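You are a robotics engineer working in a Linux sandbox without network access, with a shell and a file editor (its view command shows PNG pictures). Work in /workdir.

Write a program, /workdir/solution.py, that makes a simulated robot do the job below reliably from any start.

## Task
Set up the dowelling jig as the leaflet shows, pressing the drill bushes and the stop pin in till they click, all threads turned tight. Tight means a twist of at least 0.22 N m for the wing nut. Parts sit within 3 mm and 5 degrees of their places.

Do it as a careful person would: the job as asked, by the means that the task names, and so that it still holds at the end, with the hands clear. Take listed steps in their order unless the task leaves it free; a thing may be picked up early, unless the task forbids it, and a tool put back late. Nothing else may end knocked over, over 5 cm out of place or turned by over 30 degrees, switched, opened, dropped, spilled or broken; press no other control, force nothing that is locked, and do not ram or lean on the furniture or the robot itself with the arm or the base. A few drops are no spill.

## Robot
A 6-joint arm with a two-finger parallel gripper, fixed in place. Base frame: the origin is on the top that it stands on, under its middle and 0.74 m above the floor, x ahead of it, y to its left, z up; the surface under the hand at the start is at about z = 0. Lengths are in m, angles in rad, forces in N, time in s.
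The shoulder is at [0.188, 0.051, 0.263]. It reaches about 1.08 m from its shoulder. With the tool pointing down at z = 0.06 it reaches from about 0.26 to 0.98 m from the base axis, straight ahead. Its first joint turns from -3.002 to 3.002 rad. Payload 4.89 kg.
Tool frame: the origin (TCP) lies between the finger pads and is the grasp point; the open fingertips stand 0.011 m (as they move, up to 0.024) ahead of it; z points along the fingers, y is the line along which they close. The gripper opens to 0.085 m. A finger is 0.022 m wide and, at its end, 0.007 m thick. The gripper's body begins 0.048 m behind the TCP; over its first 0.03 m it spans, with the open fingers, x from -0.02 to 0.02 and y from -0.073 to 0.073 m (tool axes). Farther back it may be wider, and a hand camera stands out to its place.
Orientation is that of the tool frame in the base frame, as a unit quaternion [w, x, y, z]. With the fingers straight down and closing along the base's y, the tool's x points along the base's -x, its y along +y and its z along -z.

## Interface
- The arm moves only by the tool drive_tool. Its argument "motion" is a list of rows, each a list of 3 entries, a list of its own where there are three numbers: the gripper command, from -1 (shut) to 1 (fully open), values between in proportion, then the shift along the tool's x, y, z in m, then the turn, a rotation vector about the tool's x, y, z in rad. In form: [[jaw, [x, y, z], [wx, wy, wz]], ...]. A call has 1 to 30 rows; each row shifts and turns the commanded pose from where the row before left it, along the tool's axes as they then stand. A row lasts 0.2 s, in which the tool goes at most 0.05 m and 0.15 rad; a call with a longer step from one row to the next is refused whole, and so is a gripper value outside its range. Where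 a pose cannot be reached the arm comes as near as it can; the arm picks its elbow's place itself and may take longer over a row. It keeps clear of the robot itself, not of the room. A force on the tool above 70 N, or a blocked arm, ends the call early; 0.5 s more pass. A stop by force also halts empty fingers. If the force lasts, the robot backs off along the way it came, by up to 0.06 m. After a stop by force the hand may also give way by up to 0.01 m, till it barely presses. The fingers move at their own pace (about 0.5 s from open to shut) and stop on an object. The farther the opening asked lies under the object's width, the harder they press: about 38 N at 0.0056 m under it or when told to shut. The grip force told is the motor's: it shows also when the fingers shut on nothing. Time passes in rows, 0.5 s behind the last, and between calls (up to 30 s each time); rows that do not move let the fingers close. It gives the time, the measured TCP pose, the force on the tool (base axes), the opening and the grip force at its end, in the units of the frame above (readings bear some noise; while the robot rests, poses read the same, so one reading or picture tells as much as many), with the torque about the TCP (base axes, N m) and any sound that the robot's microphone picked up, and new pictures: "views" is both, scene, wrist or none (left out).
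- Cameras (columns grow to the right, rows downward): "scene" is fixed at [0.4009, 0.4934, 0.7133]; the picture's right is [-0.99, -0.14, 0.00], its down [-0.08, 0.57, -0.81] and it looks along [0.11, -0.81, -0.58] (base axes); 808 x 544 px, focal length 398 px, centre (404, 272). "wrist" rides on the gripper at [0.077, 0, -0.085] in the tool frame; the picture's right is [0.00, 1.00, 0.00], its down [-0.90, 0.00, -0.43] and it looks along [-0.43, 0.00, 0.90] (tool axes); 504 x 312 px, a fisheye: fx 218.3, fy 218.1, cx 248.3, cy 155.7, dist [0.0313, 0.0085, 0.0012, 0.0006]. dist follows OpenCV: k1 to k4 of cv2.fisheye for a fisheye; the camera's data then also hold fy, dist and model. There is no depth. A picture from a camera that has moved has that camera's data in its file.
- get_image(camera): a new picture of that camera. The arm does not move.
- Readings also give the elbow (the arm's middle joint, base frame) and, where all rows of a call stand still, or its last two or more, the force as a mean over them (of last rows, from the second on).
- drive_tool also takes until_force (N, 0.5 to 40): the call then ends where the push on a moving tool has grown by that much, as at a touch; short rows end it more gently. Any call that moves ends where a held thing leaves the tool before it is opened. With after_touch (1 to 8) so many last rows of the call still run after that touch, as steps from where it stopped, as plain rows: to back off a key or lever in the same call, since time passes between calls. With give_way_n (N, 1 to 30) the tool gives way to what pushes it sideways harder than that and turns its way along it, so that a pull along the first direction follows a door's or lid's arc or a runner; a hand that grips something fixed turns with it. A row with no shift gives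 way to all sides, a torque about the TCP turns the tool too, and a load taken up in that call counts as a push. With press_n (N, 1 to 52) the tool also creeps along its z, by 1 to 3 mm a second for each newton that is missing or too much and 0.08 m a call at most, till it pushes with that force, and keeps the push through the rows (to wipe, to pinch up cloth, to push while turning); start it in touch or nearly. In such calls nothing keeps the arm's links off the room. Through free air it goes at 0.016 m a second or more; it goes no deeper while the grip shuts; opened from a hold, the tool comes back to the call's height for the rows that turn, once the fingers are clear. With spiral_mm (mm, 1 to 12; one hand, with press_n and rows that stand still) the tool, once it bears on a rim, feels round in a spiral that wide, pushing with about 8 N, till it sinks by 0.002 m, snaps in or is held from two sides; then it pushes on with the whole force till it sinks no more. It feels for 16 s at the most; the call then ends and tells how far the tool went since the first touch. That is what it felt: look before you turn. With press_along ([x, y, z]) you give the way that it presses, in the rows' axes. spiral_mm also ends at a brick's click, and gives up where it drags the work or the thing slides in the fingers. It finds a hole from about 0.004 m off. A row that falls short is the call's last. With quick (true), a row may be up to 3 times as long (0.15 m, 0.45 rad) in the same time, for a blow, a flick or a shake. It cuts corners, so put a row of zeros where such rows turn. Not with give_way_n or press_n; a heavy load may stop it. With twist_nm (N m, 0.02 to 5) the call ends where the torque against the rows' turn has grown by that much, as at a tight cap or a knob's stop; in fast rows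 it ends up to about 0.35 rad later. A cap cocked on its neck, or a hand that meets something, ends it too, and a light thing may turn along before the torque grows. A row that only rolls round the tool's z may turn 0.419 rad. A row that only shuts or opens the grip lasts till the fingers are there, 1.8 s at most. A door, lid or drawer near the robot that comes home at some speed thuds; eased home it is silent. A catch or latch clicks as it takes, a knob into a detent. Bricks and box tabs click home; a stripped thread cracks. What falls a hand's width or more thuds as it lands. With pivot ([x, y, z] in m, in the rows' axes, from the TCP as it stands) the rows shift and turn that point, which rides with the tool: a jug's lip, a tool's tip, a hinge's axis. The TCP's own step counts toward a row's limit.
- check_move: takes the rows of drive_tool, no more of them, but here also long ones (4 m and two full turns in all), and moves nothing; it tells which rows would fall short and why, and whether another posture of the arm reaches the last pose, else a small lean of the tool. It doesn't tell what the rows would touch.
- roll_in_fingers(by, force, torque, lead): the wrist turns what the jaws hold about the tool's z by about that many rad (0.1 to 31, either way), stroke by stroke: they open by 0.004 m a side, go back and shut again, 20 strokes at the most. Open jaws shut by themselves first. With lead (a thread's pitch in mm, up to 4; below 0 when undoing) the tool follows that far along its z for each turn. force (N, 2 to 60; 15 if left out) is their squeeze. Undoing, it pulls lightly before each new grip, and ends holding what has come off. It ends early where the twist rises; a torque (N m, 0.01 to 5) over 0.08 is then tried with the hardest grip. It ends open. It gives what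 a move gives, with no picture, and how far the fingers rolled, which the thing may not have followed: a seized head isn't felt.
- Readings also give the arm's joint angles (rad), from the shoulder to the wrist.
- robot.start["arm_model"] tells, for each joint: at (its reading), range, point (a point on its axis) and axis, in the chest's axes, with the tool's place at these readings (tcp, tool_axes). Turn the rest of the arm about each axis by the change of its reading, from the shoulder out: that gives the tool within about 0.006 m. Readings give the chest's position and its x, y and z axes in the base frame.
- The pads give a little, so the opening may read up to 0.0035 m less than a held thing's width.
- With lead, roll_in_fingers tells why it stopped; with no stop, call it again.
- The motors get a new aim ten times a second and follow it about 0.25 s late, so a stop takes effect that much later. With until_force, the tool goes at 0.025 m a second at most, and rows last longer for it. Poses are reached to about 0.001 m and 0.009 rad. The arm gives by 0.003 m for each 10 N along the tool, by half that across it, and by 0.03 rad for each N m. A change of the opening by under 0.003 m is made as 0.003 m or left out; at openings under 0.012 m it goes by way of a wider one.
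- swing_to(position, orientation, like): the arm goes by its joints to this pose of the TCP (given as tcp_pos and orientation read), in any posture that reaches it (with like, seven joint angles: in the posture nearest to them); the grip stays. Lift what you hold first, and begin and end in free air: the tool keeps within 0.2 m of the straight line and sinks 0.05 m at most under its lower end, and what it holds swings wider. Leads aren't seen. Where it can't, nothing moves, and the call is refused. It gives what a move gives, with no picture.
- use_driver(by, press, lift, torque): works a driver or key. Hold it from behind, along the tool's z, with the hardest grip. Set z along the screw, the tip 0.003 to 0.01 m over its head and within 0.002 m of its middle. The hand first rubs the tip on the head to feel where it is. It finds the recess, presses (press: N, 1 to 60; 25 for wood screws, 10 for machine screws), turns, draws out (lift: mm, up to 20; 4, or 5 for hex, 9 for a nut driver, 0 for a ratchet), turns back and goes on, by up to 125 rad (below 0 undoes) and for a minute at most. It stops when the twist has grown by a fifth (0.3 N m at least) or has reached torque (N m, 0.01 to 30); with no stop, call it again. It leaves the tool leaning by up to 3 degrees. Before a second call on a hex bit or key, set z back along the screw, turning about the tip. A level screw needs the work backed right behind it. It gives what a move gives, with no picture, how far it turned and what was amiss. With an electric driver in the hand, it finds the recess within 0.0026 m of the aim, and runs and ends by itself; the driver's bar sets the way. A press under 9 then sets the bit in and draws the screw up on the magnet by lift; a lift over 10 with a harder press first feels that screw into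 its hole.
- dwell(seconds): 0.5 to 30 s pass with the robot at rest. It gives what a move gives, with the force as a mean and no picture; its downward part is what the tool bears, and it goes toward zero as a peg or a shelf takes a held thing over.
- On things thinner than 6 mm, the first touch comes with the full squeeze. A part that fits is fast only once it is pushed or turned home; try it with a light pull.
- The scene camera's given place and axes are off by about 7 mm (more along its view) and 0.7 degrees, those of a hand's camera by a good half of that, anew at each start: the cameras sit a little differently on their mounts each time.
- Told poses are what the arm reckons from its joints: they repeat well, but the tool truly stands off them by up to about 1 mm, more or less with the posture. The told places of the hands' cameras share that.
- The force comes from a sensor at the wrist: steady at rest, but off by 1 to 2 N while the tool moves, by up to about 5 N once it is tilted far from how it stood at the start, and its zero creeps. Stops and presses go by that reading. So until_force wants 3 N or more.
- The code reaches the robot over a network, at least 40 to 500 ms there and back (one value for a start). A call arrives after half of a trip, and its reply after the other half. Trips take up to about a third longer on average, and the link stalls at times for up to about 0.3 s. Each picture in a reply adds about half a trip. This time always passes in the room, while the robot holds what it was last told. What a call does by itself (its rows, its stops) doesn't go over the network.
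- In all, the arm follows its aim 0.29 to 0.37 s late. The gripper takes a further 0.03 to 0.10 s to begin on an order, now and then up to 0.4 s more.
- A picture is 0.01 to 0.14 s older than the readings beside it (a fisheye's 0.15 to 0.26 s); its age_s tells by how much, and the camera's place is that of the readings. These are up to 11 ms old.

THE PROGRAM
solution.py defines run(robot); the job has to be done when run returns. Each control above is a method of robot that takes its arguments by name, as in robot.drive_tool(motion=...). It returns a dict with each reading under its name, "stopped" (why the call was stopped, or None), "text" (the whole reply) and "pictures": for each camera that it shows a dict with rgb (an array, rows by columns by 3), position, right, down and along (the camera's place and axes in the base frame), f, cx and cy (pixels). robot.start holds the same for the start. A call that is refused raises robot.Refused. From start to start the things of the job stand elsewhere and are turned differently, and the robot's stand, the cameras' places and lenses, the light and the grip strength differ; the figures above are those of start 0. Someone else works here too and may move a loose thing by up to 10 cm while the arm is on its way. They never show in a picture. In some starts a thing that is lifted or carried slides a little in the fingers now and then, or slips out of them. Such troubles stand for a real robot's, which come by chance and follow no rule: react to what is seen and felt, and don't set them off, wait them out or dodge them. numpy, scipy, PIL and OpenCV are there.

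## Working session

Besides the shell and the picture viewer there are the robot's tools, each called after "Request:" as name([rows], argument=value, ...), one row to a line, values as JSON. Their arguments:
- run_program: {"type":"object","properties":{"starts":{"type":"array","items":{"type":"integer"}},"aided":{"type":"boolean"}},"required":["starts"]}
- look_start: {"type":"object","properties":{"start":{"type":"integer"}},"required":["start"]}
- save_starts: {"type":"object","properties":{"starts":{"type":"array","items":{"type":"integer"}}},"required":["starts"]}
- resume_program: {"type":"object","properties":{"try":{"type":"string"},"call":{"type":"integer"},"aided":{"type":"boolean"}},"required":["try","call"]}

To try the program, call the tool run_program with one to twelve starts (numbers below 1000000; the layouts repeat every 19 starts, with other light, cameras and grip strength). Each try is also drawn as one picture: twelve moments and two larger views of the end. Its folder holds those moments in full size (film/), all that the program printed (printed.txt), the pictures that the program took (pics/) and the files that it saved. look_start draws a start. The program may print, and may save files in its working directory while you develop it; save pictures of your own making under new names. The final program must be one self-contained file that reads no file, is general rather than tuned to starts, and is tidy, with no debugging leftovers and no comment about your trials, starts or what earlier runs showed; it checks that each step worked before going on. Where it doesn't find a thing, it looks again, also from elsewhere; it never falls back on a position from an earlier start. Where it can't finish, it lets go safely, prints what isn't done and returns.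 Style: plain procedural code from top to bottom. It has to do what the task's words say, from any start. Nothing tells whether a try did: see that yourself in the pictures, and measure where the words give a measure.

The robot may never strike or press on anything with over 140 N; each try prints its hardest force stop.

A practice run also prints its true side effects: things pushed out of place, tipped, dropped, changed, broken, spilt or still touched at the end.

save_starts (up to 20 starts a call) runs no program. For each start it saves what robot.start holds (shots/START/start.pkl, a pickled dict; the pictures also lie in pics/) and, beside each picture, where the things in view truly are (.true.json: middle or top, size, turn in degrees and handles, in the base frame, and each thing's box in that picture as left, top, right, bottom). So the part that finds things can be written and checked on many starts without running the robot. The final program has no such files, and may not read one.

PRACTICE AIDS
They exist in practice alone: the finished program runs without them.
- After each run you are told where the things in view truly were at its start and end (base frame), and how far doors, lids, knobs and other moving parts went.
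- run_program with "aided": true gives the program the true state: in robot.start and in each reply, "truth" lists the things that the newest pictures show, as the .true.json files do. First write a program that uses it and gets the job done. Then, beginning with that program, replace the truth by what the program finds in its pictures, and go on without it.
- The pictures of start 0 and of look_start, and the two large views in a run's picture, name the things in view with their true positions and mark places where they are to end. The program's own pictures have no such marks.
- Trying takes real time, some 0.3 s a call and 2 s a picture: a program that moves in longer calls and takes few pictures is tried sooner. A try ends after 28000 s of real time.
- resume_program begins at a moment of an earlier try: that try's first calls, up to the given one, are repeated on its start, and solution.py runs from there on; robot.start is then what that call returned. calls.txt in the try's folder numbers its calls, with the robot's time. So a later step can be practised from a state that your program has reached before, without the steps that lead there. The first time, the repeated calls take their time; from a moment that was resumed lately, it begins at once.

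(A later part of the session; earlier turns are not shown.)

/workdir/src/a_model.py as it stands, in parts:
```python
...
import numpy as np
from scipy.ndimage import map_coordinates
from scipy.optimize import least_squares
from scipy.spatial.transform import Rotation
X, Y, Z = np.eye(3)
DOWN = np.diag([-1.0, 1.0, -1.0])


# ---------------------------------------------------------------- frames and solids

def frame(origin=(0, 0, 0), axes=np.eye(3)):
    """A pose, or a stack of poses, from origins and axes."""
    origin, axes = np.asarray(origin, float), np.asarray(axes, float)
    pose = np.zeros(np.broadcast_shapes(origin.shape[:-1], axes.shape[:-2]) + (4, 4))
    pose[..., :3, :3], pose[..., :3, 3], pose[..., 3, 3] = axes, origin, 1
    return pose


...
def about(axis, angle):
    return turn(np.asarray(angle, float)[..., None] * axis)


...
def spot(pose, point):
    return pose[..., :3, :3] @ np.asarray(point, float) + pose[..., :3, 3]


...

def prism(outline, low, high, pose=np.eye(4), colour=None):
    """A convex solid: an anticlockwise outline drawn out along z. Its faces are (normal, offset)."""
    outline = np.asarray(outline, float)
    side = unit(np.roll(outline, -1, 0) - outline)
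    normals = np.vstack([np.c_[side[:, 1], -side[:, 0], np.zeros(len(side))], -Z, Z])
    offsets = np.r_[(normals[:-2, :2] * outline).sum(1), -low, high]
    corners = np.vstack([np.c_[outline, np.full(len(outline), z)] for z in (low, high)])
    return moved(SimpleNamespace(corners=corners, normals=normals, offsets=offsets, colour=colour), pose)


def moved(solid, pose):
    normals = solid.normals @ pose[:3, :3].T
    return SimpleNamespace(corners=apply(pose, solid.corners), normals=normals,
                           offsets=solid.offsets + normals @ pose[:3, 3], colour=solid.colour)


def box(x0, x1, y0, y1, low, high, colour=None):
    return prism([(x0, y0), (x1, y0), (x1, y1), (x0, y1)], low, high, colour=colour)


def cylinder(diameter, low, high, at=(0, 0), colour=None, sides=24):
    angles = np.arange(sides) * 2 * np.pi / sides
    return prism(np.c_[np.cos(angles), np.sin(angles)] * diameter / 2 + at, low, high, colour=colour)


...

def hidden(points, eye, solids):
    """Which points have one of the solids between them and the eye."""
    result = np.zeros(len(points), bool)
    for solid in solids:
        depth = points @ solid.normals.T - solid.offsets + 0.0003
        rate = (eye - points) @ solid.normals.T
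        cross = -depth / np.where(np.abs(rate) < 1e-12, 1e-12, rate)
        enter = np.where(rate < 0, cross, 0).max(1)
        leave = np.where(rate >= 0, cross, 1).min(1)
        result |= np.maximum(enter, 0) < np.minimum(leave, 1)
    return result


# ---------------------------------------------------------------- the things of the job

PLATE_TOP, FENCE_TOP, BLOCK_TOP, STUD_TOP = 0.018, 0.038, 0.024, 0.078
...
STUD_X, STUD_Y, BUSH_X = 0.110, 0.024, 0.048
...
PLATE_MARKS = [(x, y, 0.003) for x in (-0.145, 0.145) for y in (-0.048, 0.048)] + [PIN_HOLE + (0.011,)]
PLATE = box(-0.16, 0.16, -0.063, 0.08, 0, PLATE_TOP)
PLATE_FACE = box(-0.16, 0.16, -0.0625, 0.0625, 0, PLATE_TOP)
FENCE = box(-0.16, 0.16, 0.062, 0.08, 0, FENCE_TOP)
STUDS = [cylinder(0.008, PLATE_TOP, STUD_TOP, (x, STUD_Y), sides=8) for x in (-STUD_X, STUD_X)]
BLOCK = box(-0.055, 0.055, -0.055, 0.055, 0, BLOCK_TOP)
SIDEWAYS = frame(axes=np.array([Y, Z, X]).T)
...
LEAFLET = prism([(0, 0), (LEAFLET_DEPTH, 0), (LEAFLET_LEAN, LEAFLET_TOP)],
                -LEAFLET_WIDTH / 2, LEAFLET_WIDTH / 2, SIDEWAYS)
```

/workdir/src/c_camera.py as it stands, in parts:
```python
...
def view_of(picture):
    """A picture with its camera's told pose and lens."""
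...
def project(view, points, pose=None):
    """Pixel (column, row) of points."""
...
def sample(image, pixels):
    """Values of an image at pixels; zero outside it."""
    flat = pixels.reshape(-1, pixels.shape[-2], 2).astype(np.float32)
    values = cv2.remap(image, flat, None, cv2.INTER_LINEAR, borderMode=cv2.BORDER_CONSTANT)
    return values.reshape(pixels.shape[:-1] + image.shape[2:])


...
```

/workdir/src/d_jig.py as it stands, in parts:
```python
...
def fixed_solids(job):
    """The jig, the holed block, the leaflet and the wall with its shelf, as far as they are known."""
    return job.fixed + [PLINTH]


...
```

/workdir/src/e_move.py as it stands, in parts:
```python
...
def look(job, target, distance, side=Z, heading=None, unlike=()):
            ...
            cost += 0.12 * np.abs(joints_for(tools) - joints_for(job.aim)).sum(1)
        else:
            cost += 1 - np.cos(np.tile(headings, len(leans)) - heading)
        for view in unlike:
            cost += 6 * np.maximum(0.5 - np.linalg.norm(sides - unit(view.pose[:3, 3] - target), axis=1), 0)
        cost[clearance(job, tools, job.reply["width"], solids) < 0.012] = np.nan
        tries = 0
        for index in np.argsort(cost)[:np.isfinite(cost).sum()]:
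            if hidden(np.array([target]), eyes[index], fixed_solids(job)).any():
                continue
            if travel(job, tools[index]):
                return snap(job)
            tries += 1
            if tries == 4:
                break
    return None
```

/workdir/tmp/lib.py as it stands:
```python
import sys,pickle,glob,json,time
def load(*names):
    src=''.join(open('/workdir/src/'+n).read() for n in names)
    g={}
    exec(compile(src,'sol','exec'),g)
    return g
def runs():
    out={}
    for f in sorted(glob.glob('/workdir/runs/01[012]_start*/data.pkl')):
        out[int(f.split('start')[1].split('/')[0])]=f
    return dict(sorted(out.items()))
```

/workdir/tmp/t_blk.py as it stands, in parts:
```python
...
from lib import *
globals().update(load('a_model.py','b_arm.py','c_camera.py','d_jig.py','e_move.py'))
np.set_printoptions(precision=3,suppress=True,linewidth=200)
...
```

View /workdir/tmp/a.png

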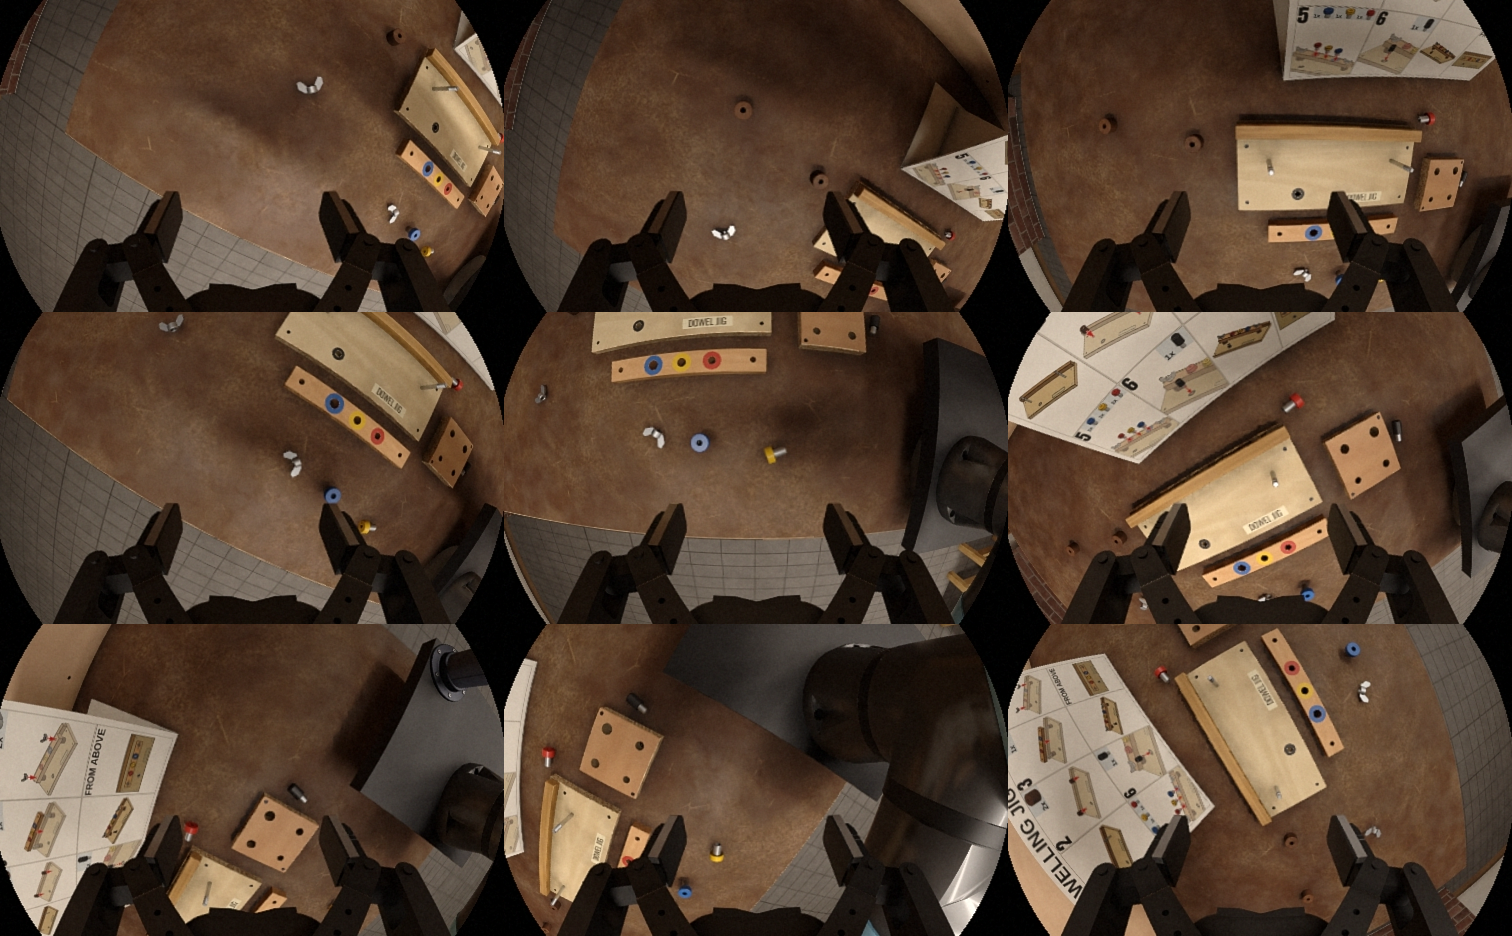

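```bash
cd /workdir && cat > tmp/t_c.py <<'EOF'
import sys; sys.path.insert(0,'tmp')
from lib import *
globals().update(load('a_model.py','b_arm.py','c_camera.py','d_jig.py','e_move.py'))
from PIL import Image
key=sys.argv[1]; tiles=[]
for s,f in runs().items():
    d=pickle.load(open(f,'rb'))
    for k,i in d['close']:
        if key in k[0]:
            p=d['pics'][i][0]; v=view_of(p); v.pose=v.told@d['err']
            c=project(v,np.array(k[1])).astype(int); h=36
            im=np.pad(np.asarray(p['rgb']),((50,50),(50,50),(0,0)))[c[1]+50-h:c[1]+50+h,c[0]+50-h:c[0]+50+h]
            im=cv2.resize(im,(144,144),interpolation=cv2.INTER_CUBIC); cv2.putText(im,str(s),(2,12),0,.45,(0,255,0)); tiles.append(im)
tiles=tiles[:80]
while len(tiles)%10: tiles.append(0*tiles[0])
Image.fromarray(np.vstack([np.hstack(tiles[i:i+10]) for i in range(0,len(tiles),10)])).save(sys.argv[2])
EOF
python3 tmp/t_c.py riser tmp/a.png; python3 tmp/t_c.py nut tmp/b.png
```

```text
(no output)
```

View /workdir/tmp/a.png

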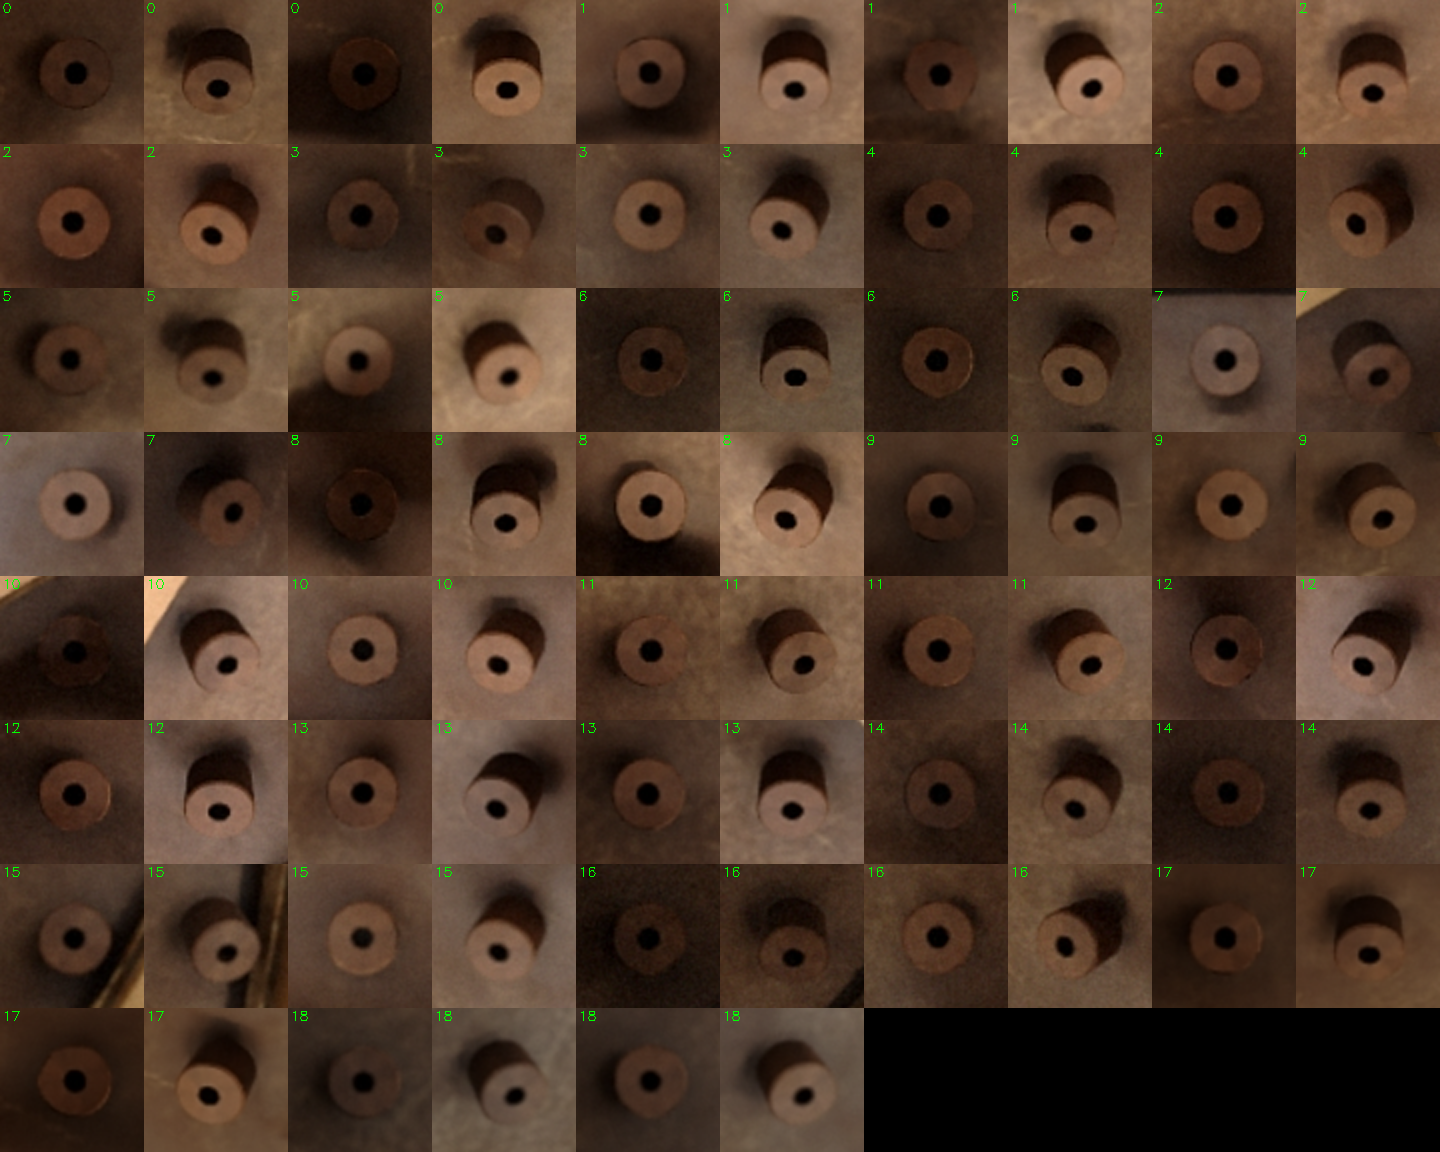

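View /workdir/tmp/b.png

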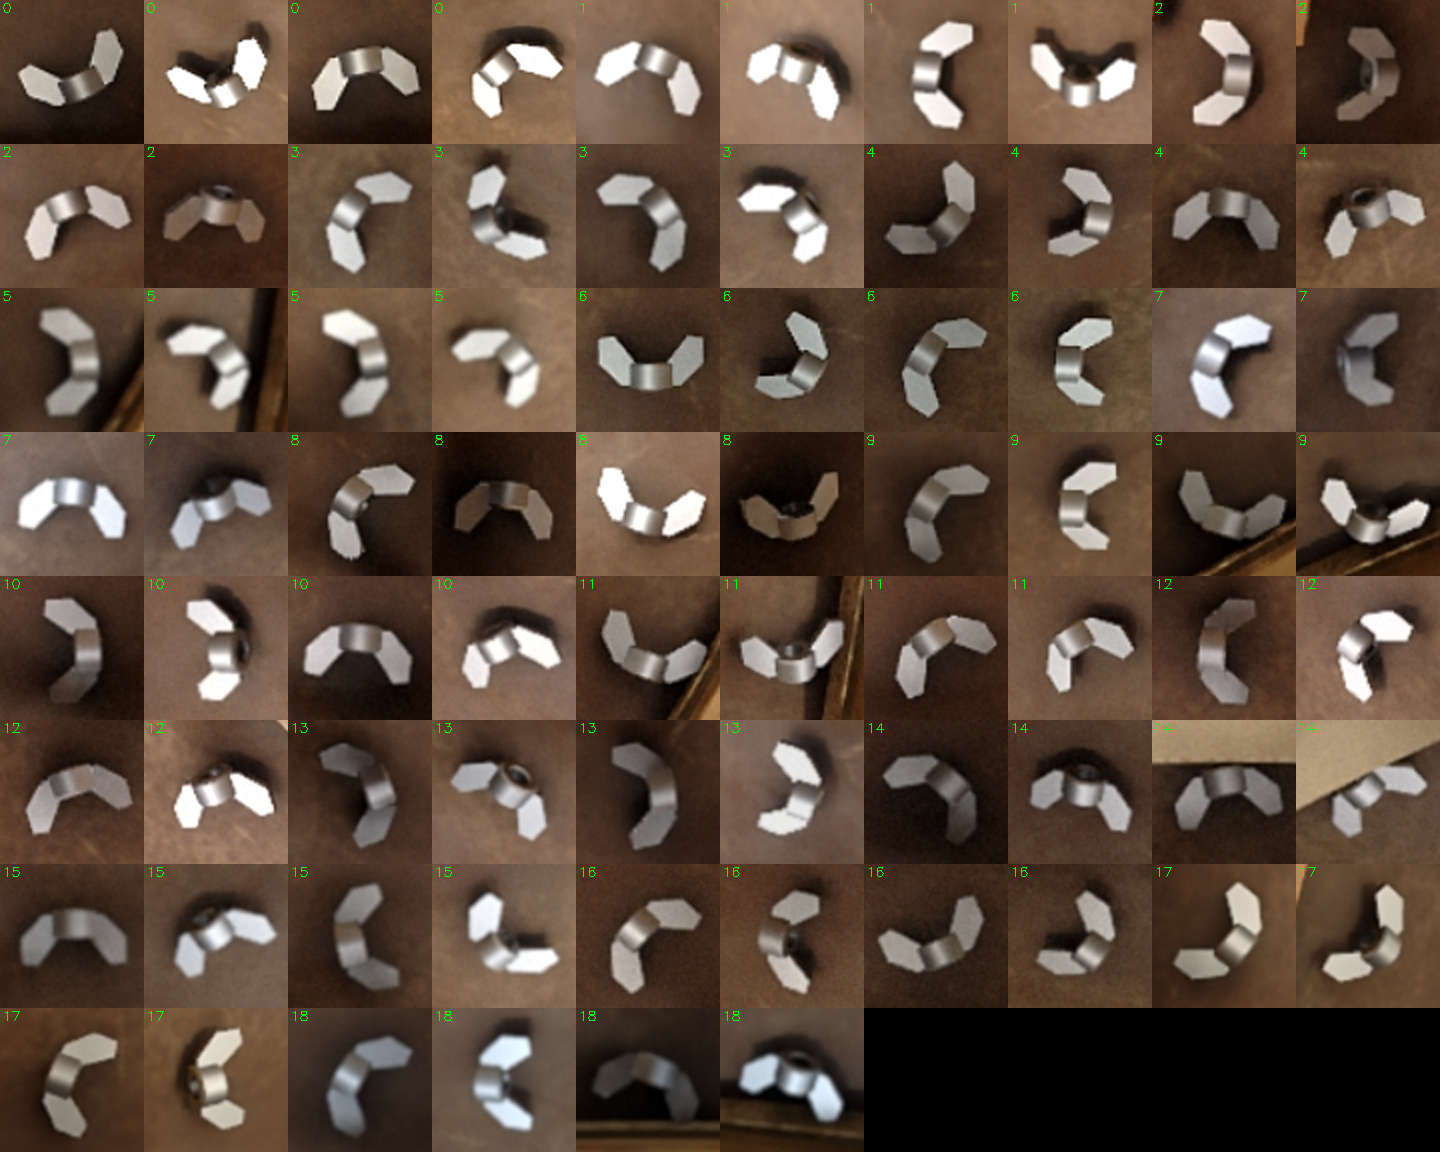

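```bash
cd /workdir && sed -i 's/if key in k\[0\]:/if any(x in k[0] for x in key.split(",")):/' tmp/t_c.py; python3 tmp/t_c.py pin,red tmp/a.png; python3 tmp/t_c.py yellow,blue tmp/b.png
```

```text
(no output)
```

View /workdir/tmp/a.png

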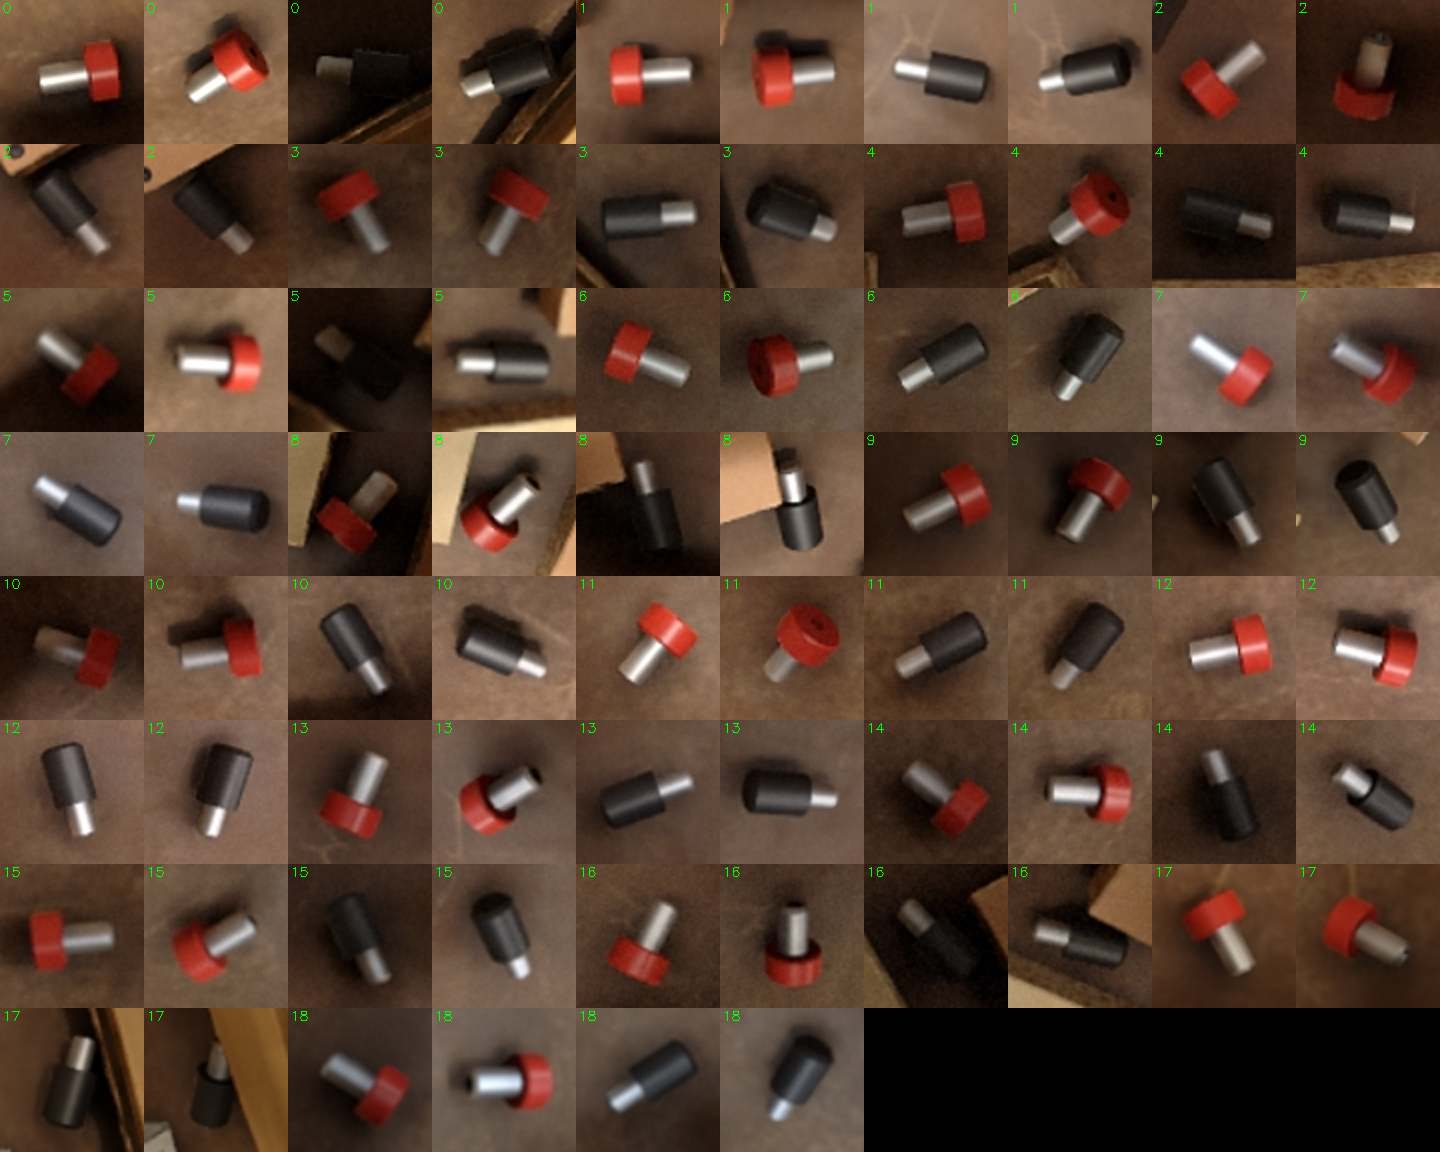

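View /workdir/tmp/b.png

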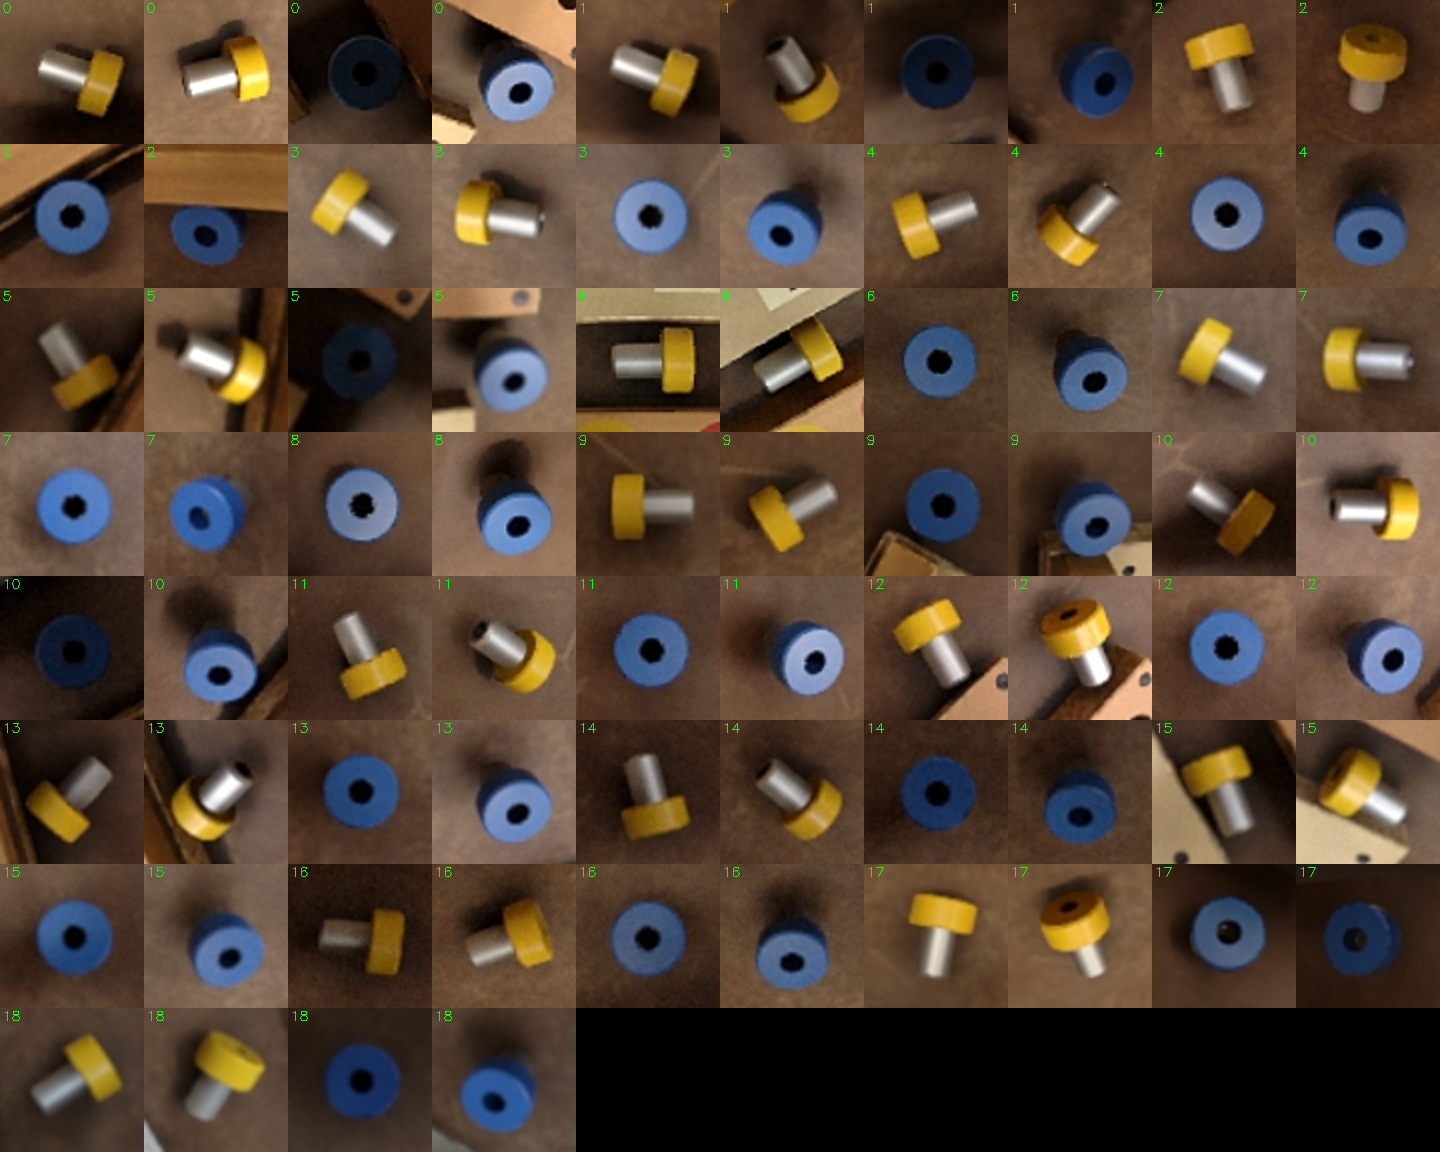

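```bash
cd /workdir && python3 - <<'EOF'
import sys; sys.path.insert(0,'tmp')
from lib import *
d=pickle.load(open(runs()[8],'rb'))
for k,t in d['truth'].items(): print(t)
EOF
```

```text
{'name': 'jig riser', 'centre': [0.394, 0.073, 0.012], 'size': [0.028, 0.028, 0.024], 'yaw': 168.0, 'tilt': 0, 'foot_top_z': [0.0, 0.024]}
{'name': 'jig riser', 'centre': [0.295, -0.212, 0.012], 'size': [0.028, 0.028, 0.024], 'yaw': 77.0, 'tilt': 0, 'foot_top_z': [0.0, 0.024]}
{'name': 'guide bar', 'centre': [0.439, -0.368, 0.011], 'size': [0.26, 0.036, 0.022], 'yaw': -81.0, 'tilt': 0, 'foot_top_z': [0.0, 0.022]}
{'name': 'red drill bush', 'centre': [0.683, -0.348, 0.012], 'size': [0.024, 0.024, 0.032], 'yaw': 19.0, 'tilt': 90, 'foot_top_z': [0.0, 0.024]}
{'name': 'yellow drill bush', 'centre': [0.792, -0.397, 0.02], 'size': [0.026, 0.026, 0.032], 'yaw': -178.0, 'tilt': 0, 'foot_top_z': [0.004, 0.036]}
{'name': 'blue drill bush', 'centre': [0.724, -0.556, 0.016], 'size': [0.028, 0.028, 0.032], 'yaw': -55.0, 'tilt': 0, 'foot_top_z': [0.0, 0.032]}
{'name': 'stop pin', 'centre': [0.746, -0.487, 0.009], 'size': [0.018, 0.018, 0.038], 'yaw': 45.0, 'tilt': 90, 'foot_top_z': [0.0, 0.018]}
{'name': 'wing nut', 'centre': [0.246, -0.117, 0.009], 'size': [0.042, 0.018, 0.022], 'yaw': 53.0, 'tilt': 90, 'foot_top_z': [0.0, 0.018]}
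{'name': 'wing nut', 'centre': [0.407, -0.009, 0.009], 'size': [0.042, 0.018, 0.022], 'yaw': -77.0, 'tilt': 90, 'foot_top_z': [0.0, 0.018]}
{'name': 'layout dye tin', 'centre': [0.721, 0.195, 0.568], 'size': [0.059, 0.059, 0.06], 'yaw': -43.0, 'tilt': 0, 'foot_top_z': [0.538, 0.598]}
{'name': 'jig leaflet', 'centre': [0.738, 0.027, 0.133], 'size': [0.42, 0.193, 0.265], 'yaw': -33.0, 'tilt': 0, 'foot_top_z': [0.0, 0.265]}
```

```bash
cd /workdir && python3 - <<'EOF'
s=open('src/a_model.py').read()
s=s.replace("from scipy.ndimage import map_coordinates\n","")
i=s.index("def hidden(points"); j=s.index("# ---------------------------------------------------------------- the things of the job")
s=s[:i]+'''def first_hit(eye, points, solids):
    """Where rays from the eye through points first meet a solid: its number (or -1), the share of the way, the normal."""
    rays = points - eye
    number, share, normal = np.full(len(rays), -1), np.full(len(rays), np.inf), np.tile(Z, (len(rays), 1))
    for index, solid in enumerate(solids):
        rate = rays @ solid.normals.T
        cross = (solid.offsets - solid.normals @ eye) / np.where(np.abs(rate) < 1e-12, 1e-12, rate)
        entering = np.where(rate < 0, cross, 0)
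        enter = entering.max(1)
        hit = (enter > 0) & (enter < share) & (enter < np.where(rate >= 0, cross, np.inf).min(1))
        number[hit], share[hit], normal[hit] = index, enter[hit], solid.normals[entering[hit].argmax(1)]
    return number, share, normal


def hidden(eye, points, solids):
    return first_hit(eye, np.reshape(points, (-1, 3)), solids)[1] < 0.995


'''+s[j:]
s=s.replace("def prism(outline, low, high, pose=np.eye(4), colour=None):","def prism(outline, low, high, pose=np.eye(4), colour=BLACK):")
s=s.replace("def box(x0, x1, y0, y1, low, high, colour=None):","def box(x0, x1, y0, y1, low, high, colour=BLACK):")
s=s.replace("at=(0, 0), colour=None, sides=24","at=(0, 0), colour=BLACK, sides=24")
s=s.replace('''DOWN = np.diag([-1.0, 1.0, -1.0])
''','''DOWN = np.diag([-1.0, 1.0, -1.0])
BENCH, WOOD, WALNUT, PAPER = (105, 72, 50), (200, 160, 105), (112, 70, 48), (210, 200, 185)
STEEL, BLACK, BORE = (175, 165, 150), (42, 35, 30), (18, 10, 6)
RED, YELLOW, BLUE = (175, 42, 28), (190, 135, 22), (60, 90, 140)
''')
s=s.replace("PLATE = box(-0.16, 0.16, -0.063, 0.08, 0, PLATE_TOP)","PLATE = box(-0.16, 0.16, -0.063, 0.08, 0, PLATE_TOP, WOOD)")
s=s.replace("0, FENCE_TOP)","0, FENCE_TOP, WOOD)").replace("(x, STUD_Y), sides=8)","(x, STUD_Y), STEEL, 8)").replace("0.055, 0, BLOCK_TOP)","0.055, 0, BLOCK_TOP, WOOD)").replace("LEAFLET_WIDTH / 2, SIDEWAYS)","LEAFLET_WIDTH / 2, SIDEWAYS, PAPER)")
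s=s.rstrip()+'''


def edges_of(solids, spacing):
    """Points along the edges of solids, as columns: point, direction, the two faces' normals, the solid's number."""
    rows = []
    for number, solid in enumerate(solids):
        sides = len(solid.corners) // 2
        for i in range(sides):
            after = (i + 1) % sides
            for a, b, faces in ((i, after, [i, sides]), (i + sides, after + sides, [i, sides + 1]),
                                (after, after + sides, [i, after])):
                run = solid.corners[b] - solid.corners[a]
                count = int(np.ceil(np.linalg.norm(run) / spacing)) if np.linalg.norm(run) > 0.0005 else 0
                rows += [np.r_[solid.corners[a] + run * (k + 0.5) / count, run / count,
                               solid.normals[faces].ravel(), number] for k in range(count)]
    return np.array(rows)


def new_kind(name, solids, paint, rests, spacing=0.004):
    """A kind of part: its solids, the discs painted on them and the ways (axes) that it can rest on a flat top."""
    hull = np.vstack([solid.corners for solid in solids])
    middle = (hull.min(0) + hull.max(0)) / 2
    rests = [frame(-Z * (hull @ axes[2]).min() - (axes @ middle) * (1, 1, 0), axes) for axes in rests]
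    return SimpleNamespace(name=name, solids=solids, looks=solids + paint, hull=hull, middle=middle, rests=rests,
                           edges=edges_of(solids + paint, spacing), radius=np.linalg.norm(hull - middle, axis=1).max())


def bore(diameter, height, at=(0, 0)):
    return [cylinder(diameter, z - 0.0002, z + 0.0002, at, BORE, 12) for z in (0, height)]


UPRIGHT, LYING, UPSIDE_DOWN = about(X, [0, np.pi / 2, np.pi])
BUSHES = [("red", RED, -BUSH_X, 0.012), ("yellow", YELLOW, 0, 0.014), ("blue", BLUE, BUSH_X, 0.016)]
WING = np.array([(0.0075, 0.0015), (0.0115, 0.0015), (0.021, 0.0115), (0.021, 0.021), (0.015, 0.022), (0.0075, 0.0115)])

RISER = new_kind("riser", [cylinder(0.028, 0, 0.024, colour=WALNUT)], bore(0.009, 0.024), [UPRIGHT, LYING])
BAR = new_kind("guide bar", [box(-0.13, 0.13, -0.018, 0.018, 0, 0.022, WOOD)],
               [cylinder(shank + 0.017, 0.0219, 0.0221, (x, 0), colour, 16) for _, colour, x, shank in BUSHES]
               + sum([bore(shank + 0.0006, 0.022, (x, 0)) for _, _, x, shank in BUSHES], [])
               + bore(0.0094, 0.022, (-STUD_X, 0)) + bore(0.0094, 0.022, (STUD_X, 0)),
               [UPRIGHT, LYING, UPSIDE_DOWN, LYING.T], 0.012)
NUT = new_kind("wing nut", [cylinder(0.018, 0, 0.011, colour=STEEL)]
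               + [prism(WING, -0.0015, 0.0015, frame(axes=about(Z, a) @ LYING), STEEL) for a in (0, np.pi)],
               bore(0.008, 0.011), [LYING, UPRIGHT, UPSIDE_DOWN, about(X, 1.92)])
PIN = new_kind("stop pin", [cylinder(0.01, 0, 0.014, colour=STEEL), cylinder(0.018, 0.014, 0.038)], [],
               [LYING, UPRIGHT, UPSIDE_DOWN])
BUSH_KINDS = [new_kind(name + " bush", [cylinder(shank, 0, 0.02, colour=STEEL),
                                        cylinder(shank + 0.012, 0.02, 0.032, colour=colour)],
                       bore(shank - 0.006, 0.032), [LYING, UPRIGHT, UPSIDE_DOWN, about(X, 1.28)])
              for name, colour, _, shank in BUSHES]


'''
open('src/a_model.py','w').write(s)
s=open('src/e_move.py').read()
s=s.replace("hidden(np.array([target]), eyes[index], fixed_solids(job))","hidden(eyes[index], target, fixed_solids(job))")
open('src/e_move.py','w').write(s)
EOF
cat >> tmp/lib.py <<'EOF'
def truth_pose(g,t):
    np=g['np']; n=t['name']
    kind=g['RISER'] if 'riser' in n else g['BAR'] if 'bar' in n else g['NUT'] if 'nut' in n else g['PIN'] if 'pin' in n else [k for k in g['BUSH_KINDS'] if k.name.split()[0] in n][0] if 'bush' in n else None
    if kind is None: return None,None
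    a=np.radians(t['yaw']); Z=g['Z']
    if t['tilt']<45: R=g['about'](Z,a)
    elif kind is g['NUT']: R=g['about'](Z,a)@g['LYING']
    else: R=g['about'](Z,a-np.pi/2)@g['LYING']
    return kind,g['frame'](np.array(t['centre'])-R@kind.middle,R)
def dataset(g,s):
    np=g['np']; d=pickle.load(open(runs()[s],'rb'))
    job=g['SimpleNamespace'](camera_error=d['err'],camera_told=d['told'],jig=d['jig'],leaflet=d['leaflet'],limits=d['limits'],held=None,parts=[])
    job.block=job.jig@g['frame']((.26,-.0285,0))
    box=g['box']; moved=g['moved']
    job.fixed=[moved(x,job.jig) for x in [g['PLATE'],g['FENCE']]+g['STUDS']+[box(-1.5, 1.5, 0.41, 1, 0, 1.5), box(-1.5, 1.5, 0.28, 1, 0.42, 0.72)]]+[moved(g['BLOCK'],job.block),moved(g['LEAFLET'],job.leaflet)]
    views=[]
    for p,w in d['pics']:
        v=g['view_of'](p); v.tool=v.told@g['inverse'](d['told']); v.opening=w; v.rgb=np.asarray(p['rgb']); views.append(g['corrected'](job,v))
    truth={k:truth_pose(g,t) for k,t in d['truth'].items()}
    truth={k:v for k,v in truth.items() if v[0] is not None}
    return d,job,views,truth
EOF
cat > tmp/t_col.py <<'EOF'
import sys; sys.path.insert(0,'tmp')
from lib import *
g=load('a_model.py','b_arm.py','c_camera.py','d_jig.py','e_move.py'); globals().update(g)
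np.set_printoptions(precision=2,suppress=True,linewidth=200)
acc={}
rng=np.random.default_rng(0)
for s in runs():
    d,job,views,truth=dataset(g,s)
    for k,i in d['close']:
        kind,pose=truth[k]; v=views[i]; eye=v.pose[:3,3]
        sol=[moved(x,pose) for x in kind.looks]
        pts=spot(pose,kind.middle)+rng.uniform(-1,1,(4000,3))*(kind.radius+.01)
        num,sh,nor=first_hit(eye,pts,sol+job.fixed+v.hand)
        ok=np.ones(len(pts),bool)
        for dd in np.r_[np.eye(3)[:2],-np.eye(3)[:2]]*.0015: ok&=first_hit(eye,pts+v.pose[:3,:3]@dd,sol+job.fixed+v.hand)[0]==num
        px=project(v,pts); val=sample(v.log,px[None])[0]; ok&=sample(v.lit,px[None])[0]>.99
        bg=np.median(val[ok&(num<0)],0)
        acc.setdefault('bench',[]).append(bg)
        for j,x in enumerate(sol):
            for nm,m in (('top',nor[:,2]>.8),('mid',(nor[:,2]<.8)&(nor[:,2]>.3)),('side',nor[:,2]<.3)):
                mm=ok&(num==j)&m
                if mm.sum()>3: acc.setdefault((kind.name,x.colour,nm),[]).append(np.median(val[mm],0)-bg)
M=np.array([[1/3,1/3,1/3],[1,-1,0],[0,1,-1]])
for k,a in sorted(acc.items(),key=str):
    a=np.array(a); b=np.median(acc['bench'],0)
    print(k,len(a),'l,rg,gb',np.median(a@M.T,0),'sd',(a@M.T).std(0),'rgb',(np.exp(np.median(a,0)+(0 if k=='bench' else b))-8).round())
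EOF
python3 tmp/t_col.py
```

```text
bench 340 l,rg,gb [4.29 0.3  0.28] sd [0.4  0.07 0.07] rgb [91. 64. 46.]
('blue bush', (175, 165, 150), 'side') 17 l,rg,gb [-0.98  0.03 -0.02] sd [0.38 0.1  0.12] rgb [32. 19. 13.]
('blue bush', (18, 10, 6), 'top') 38 l,rg,gb [-1.72 -0.4  -0.66] sd [0.44 0.21 0.26] rgb [3. 4. 8.]
('blue bush', (60, 90, 140), 'side') 20 l,rg,gb [-0.62 -0.52 -0.64] sd [0.41 0.16 0.13] rgb [22. 29. 47.]
('blue bush', (60, 90, 140), 'top') 38 l,rg,gb [ 0.34 -0.63 -0.63] sd [0.2  0.18 0.13] rgb [ 69.  95. 142.]
('guide bar', (175, 42, 28), 'top') 38 l,rg,gb [ 0.22  0.48 -0.1 ] sd [0.2  0.12 0.04] rgb [155.  66.  53.]
('guide bar', (18, 10, 6), 'top') 103 l,rg,gb [-1.34  0.28  0.15] sd [0.39 0.23 0.33] rgb [26. 10.  3.]
('guide bar', (190, 135, 22), 'top') 38 l,rg,gb [ 0.48 -0.05  0.61] sd [0.18 0.06 0.16] rgb [170. 135.  52.]
('guide bar', (200, 160, 105), 'side') 18 l,rg,gb [-0.84  0.35  0.42] sd [0.3  0.11 0.09] rgb [56. 24.  8.]
('guide bar', (200, 160, 105), 'top') 38 l,rg,gb [ 0.56 -0.01  0.05] sd [0.09 0.03 0.02] rgb [166. 123.  84.]
('guide bar', (60, 90, 140), 'top') 38 l,rg,gb [ 0.29 -0.47 -0.58] sd [0.14 0.06 0.06] rgb [ 72.  86. 117.]
('red bush', (175, 165, 150), 'mid') 38 l,rg,gb [ 0.33 -0.18 -0.17] sd [0.3  0.08 0.08] rgb [107.  94.  84.]
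('red bush', (175, 165, 150), 'side') 12 l,rg,gb [-0.36 -0.01 -0.02] sd [0.3  0.1  0.09] rgb [64. 43. 31.]
('red bush', (175, 165, 150), 'top') 38 l,rg,gb [ 0.82 -0.25 -0.24] sd [0.17 0.05 0.06] rgb [167. 157. 146.]
('red bush', (175, 42, 28), 'mid') 38 l,rg,gb [-0.22  0.92  0.05] sd [0.28 0.11 0.06] rgb [136.  36.  23.]
('red bush', (175, 42, 28), 'side') 21 l,rg,gb [-0.87  0.89  0.05] sd [0.38 0.22 0.09] rgb [66. 15.  9.]
('red bush', (175, 42, 28), 'top') 38 l,rg,gb [ 0.17  0.71 -0.05] sd [0.19 0.15 0.05] rgb [167.  59.  45.]
('riser', (112, 70, 48), 'side') 38 l,rg,gb [-1.34  0.32  0.19] sd [0.31 0.09 0.08] rgb [25. 10.  3.]
('riser', (112, 70, 48), 'top') 76 l,rg,gb [0.09 0.05 0.03] sd [0.15 0.04 0.04] rgb [108.  70.  49.]
('riser', (18, 10, 6), 'top') 76 l,rg,gb [-1.85 -0.04 -0.22] sd [0.37 0.19 0.13] rgb [6. 3. 2.]
('stop pin', (175, 165, 150), 'mid') 38 l,rg,gb [ 0.42 -0.18 -0.17] sd [0.35 0.07 0.05] rgb [118. 102.  91.]
('stop pin', (175, 165, 150), 'side') 6 l,rg,gb [-0.15 -0.09 -0.07] sd [0.55 0.13 0.11] rgb [71. 55. 43.]
('stop pin', (175, 165, 150), 'top') 38 l,rg,gb [ 0.81 -0.24 -0.22] sd [0.23 0.05 0.04] rgb [172. 157. 141.]
('stop pin', (42, 35, 30), 'mid') 38 l,rg,gb [-0.74 -0.13 -0.15] sd [0.26 0.07 0.05] rgb [33. 26. 23.]
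('stop pin', (42, 35, 30), 'side') 19 l,rg,gb [-1.31  0.04 -0.05] sd [0.22 0.1  0.09] rgb [18. 11.  7.]
('stop pin', (42, 35, 30), 'top') 38 l,rg,gb [-0.1  -0.2  -0.21] sd [0.2  0.04 0.04] rgb [64. 58. 52.]
('wing nut', (175, 165, 150), 'mid') 76 l,rg,gb [ 0.38 -0.2  -0.17] sd [0.3  0.06 0.06] rgb [112.  99.  86.]
('wing nut', (175, 165, 150), 'side') 45 l,rg,gb [-0.17 -0.12 -0.15] sd [0.59 0.1  0.09] rgb [69. 53. 42.]
('wing nut', (175, 165, 150), 'top') 228 l,rg,gb [ 0.92 -0.27 -0.24] sd [0.2  0.04 0.04] rgb [183. 174. 167.]
('wing nut', (18, 10, 6), 'side') 11 l,rg,gb [-0.96 -0.15 -0.17] sd [0.4  0.05 0.08] rgb [26. 20. 17.]
('yellow bush', (175, 165, 150), 'mid') 36 l,rg,gb [ 0.37 -0.18 -0.16] sd [0.34 0.07 0.06] rgb [110.  97.  87.]
('yellow bush', (175, 165, 150), 'side') 15 l,rg,gb [ 0.02 -0.07 -0.05] sd [0.37 0.09 0.09] rgb [87. 67. 56.]
('yellow bush', (175, 165, 150), 'top') 36 l,rg,gb [ 0.88 -0.26 -0.25] sd [0.21 0.04 0.05] rgb [174. 168. 161.]
('yellow bush', (18, 10, 6), 'side') 5 l,rg,gb [-1.7   0.06 -0.1 ] sd [0.46 0.3  0.38] rgb [11.  4. -1.]
('yellow bush', (190, 135, 22), 'mid') 36 l,rg,gb [ 0.19 -0.04  1.35] sd [0.28 0.06 0.18] rgb [177. 134.  20.]
('yellow bush', (190, 135, 22), 'side') 18 l,rg,gb [-0.66  0.18  1.15] sd [0.34 0.12 0.19] rgb [87. 45.  6.]
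('yellow bush', (190, 135, 22), 'top') 36 l,rg,gb [ 0.54 -0.08  0.99] sd [0.23 0.05 0.28] rgb [206. 164.  44.]
```

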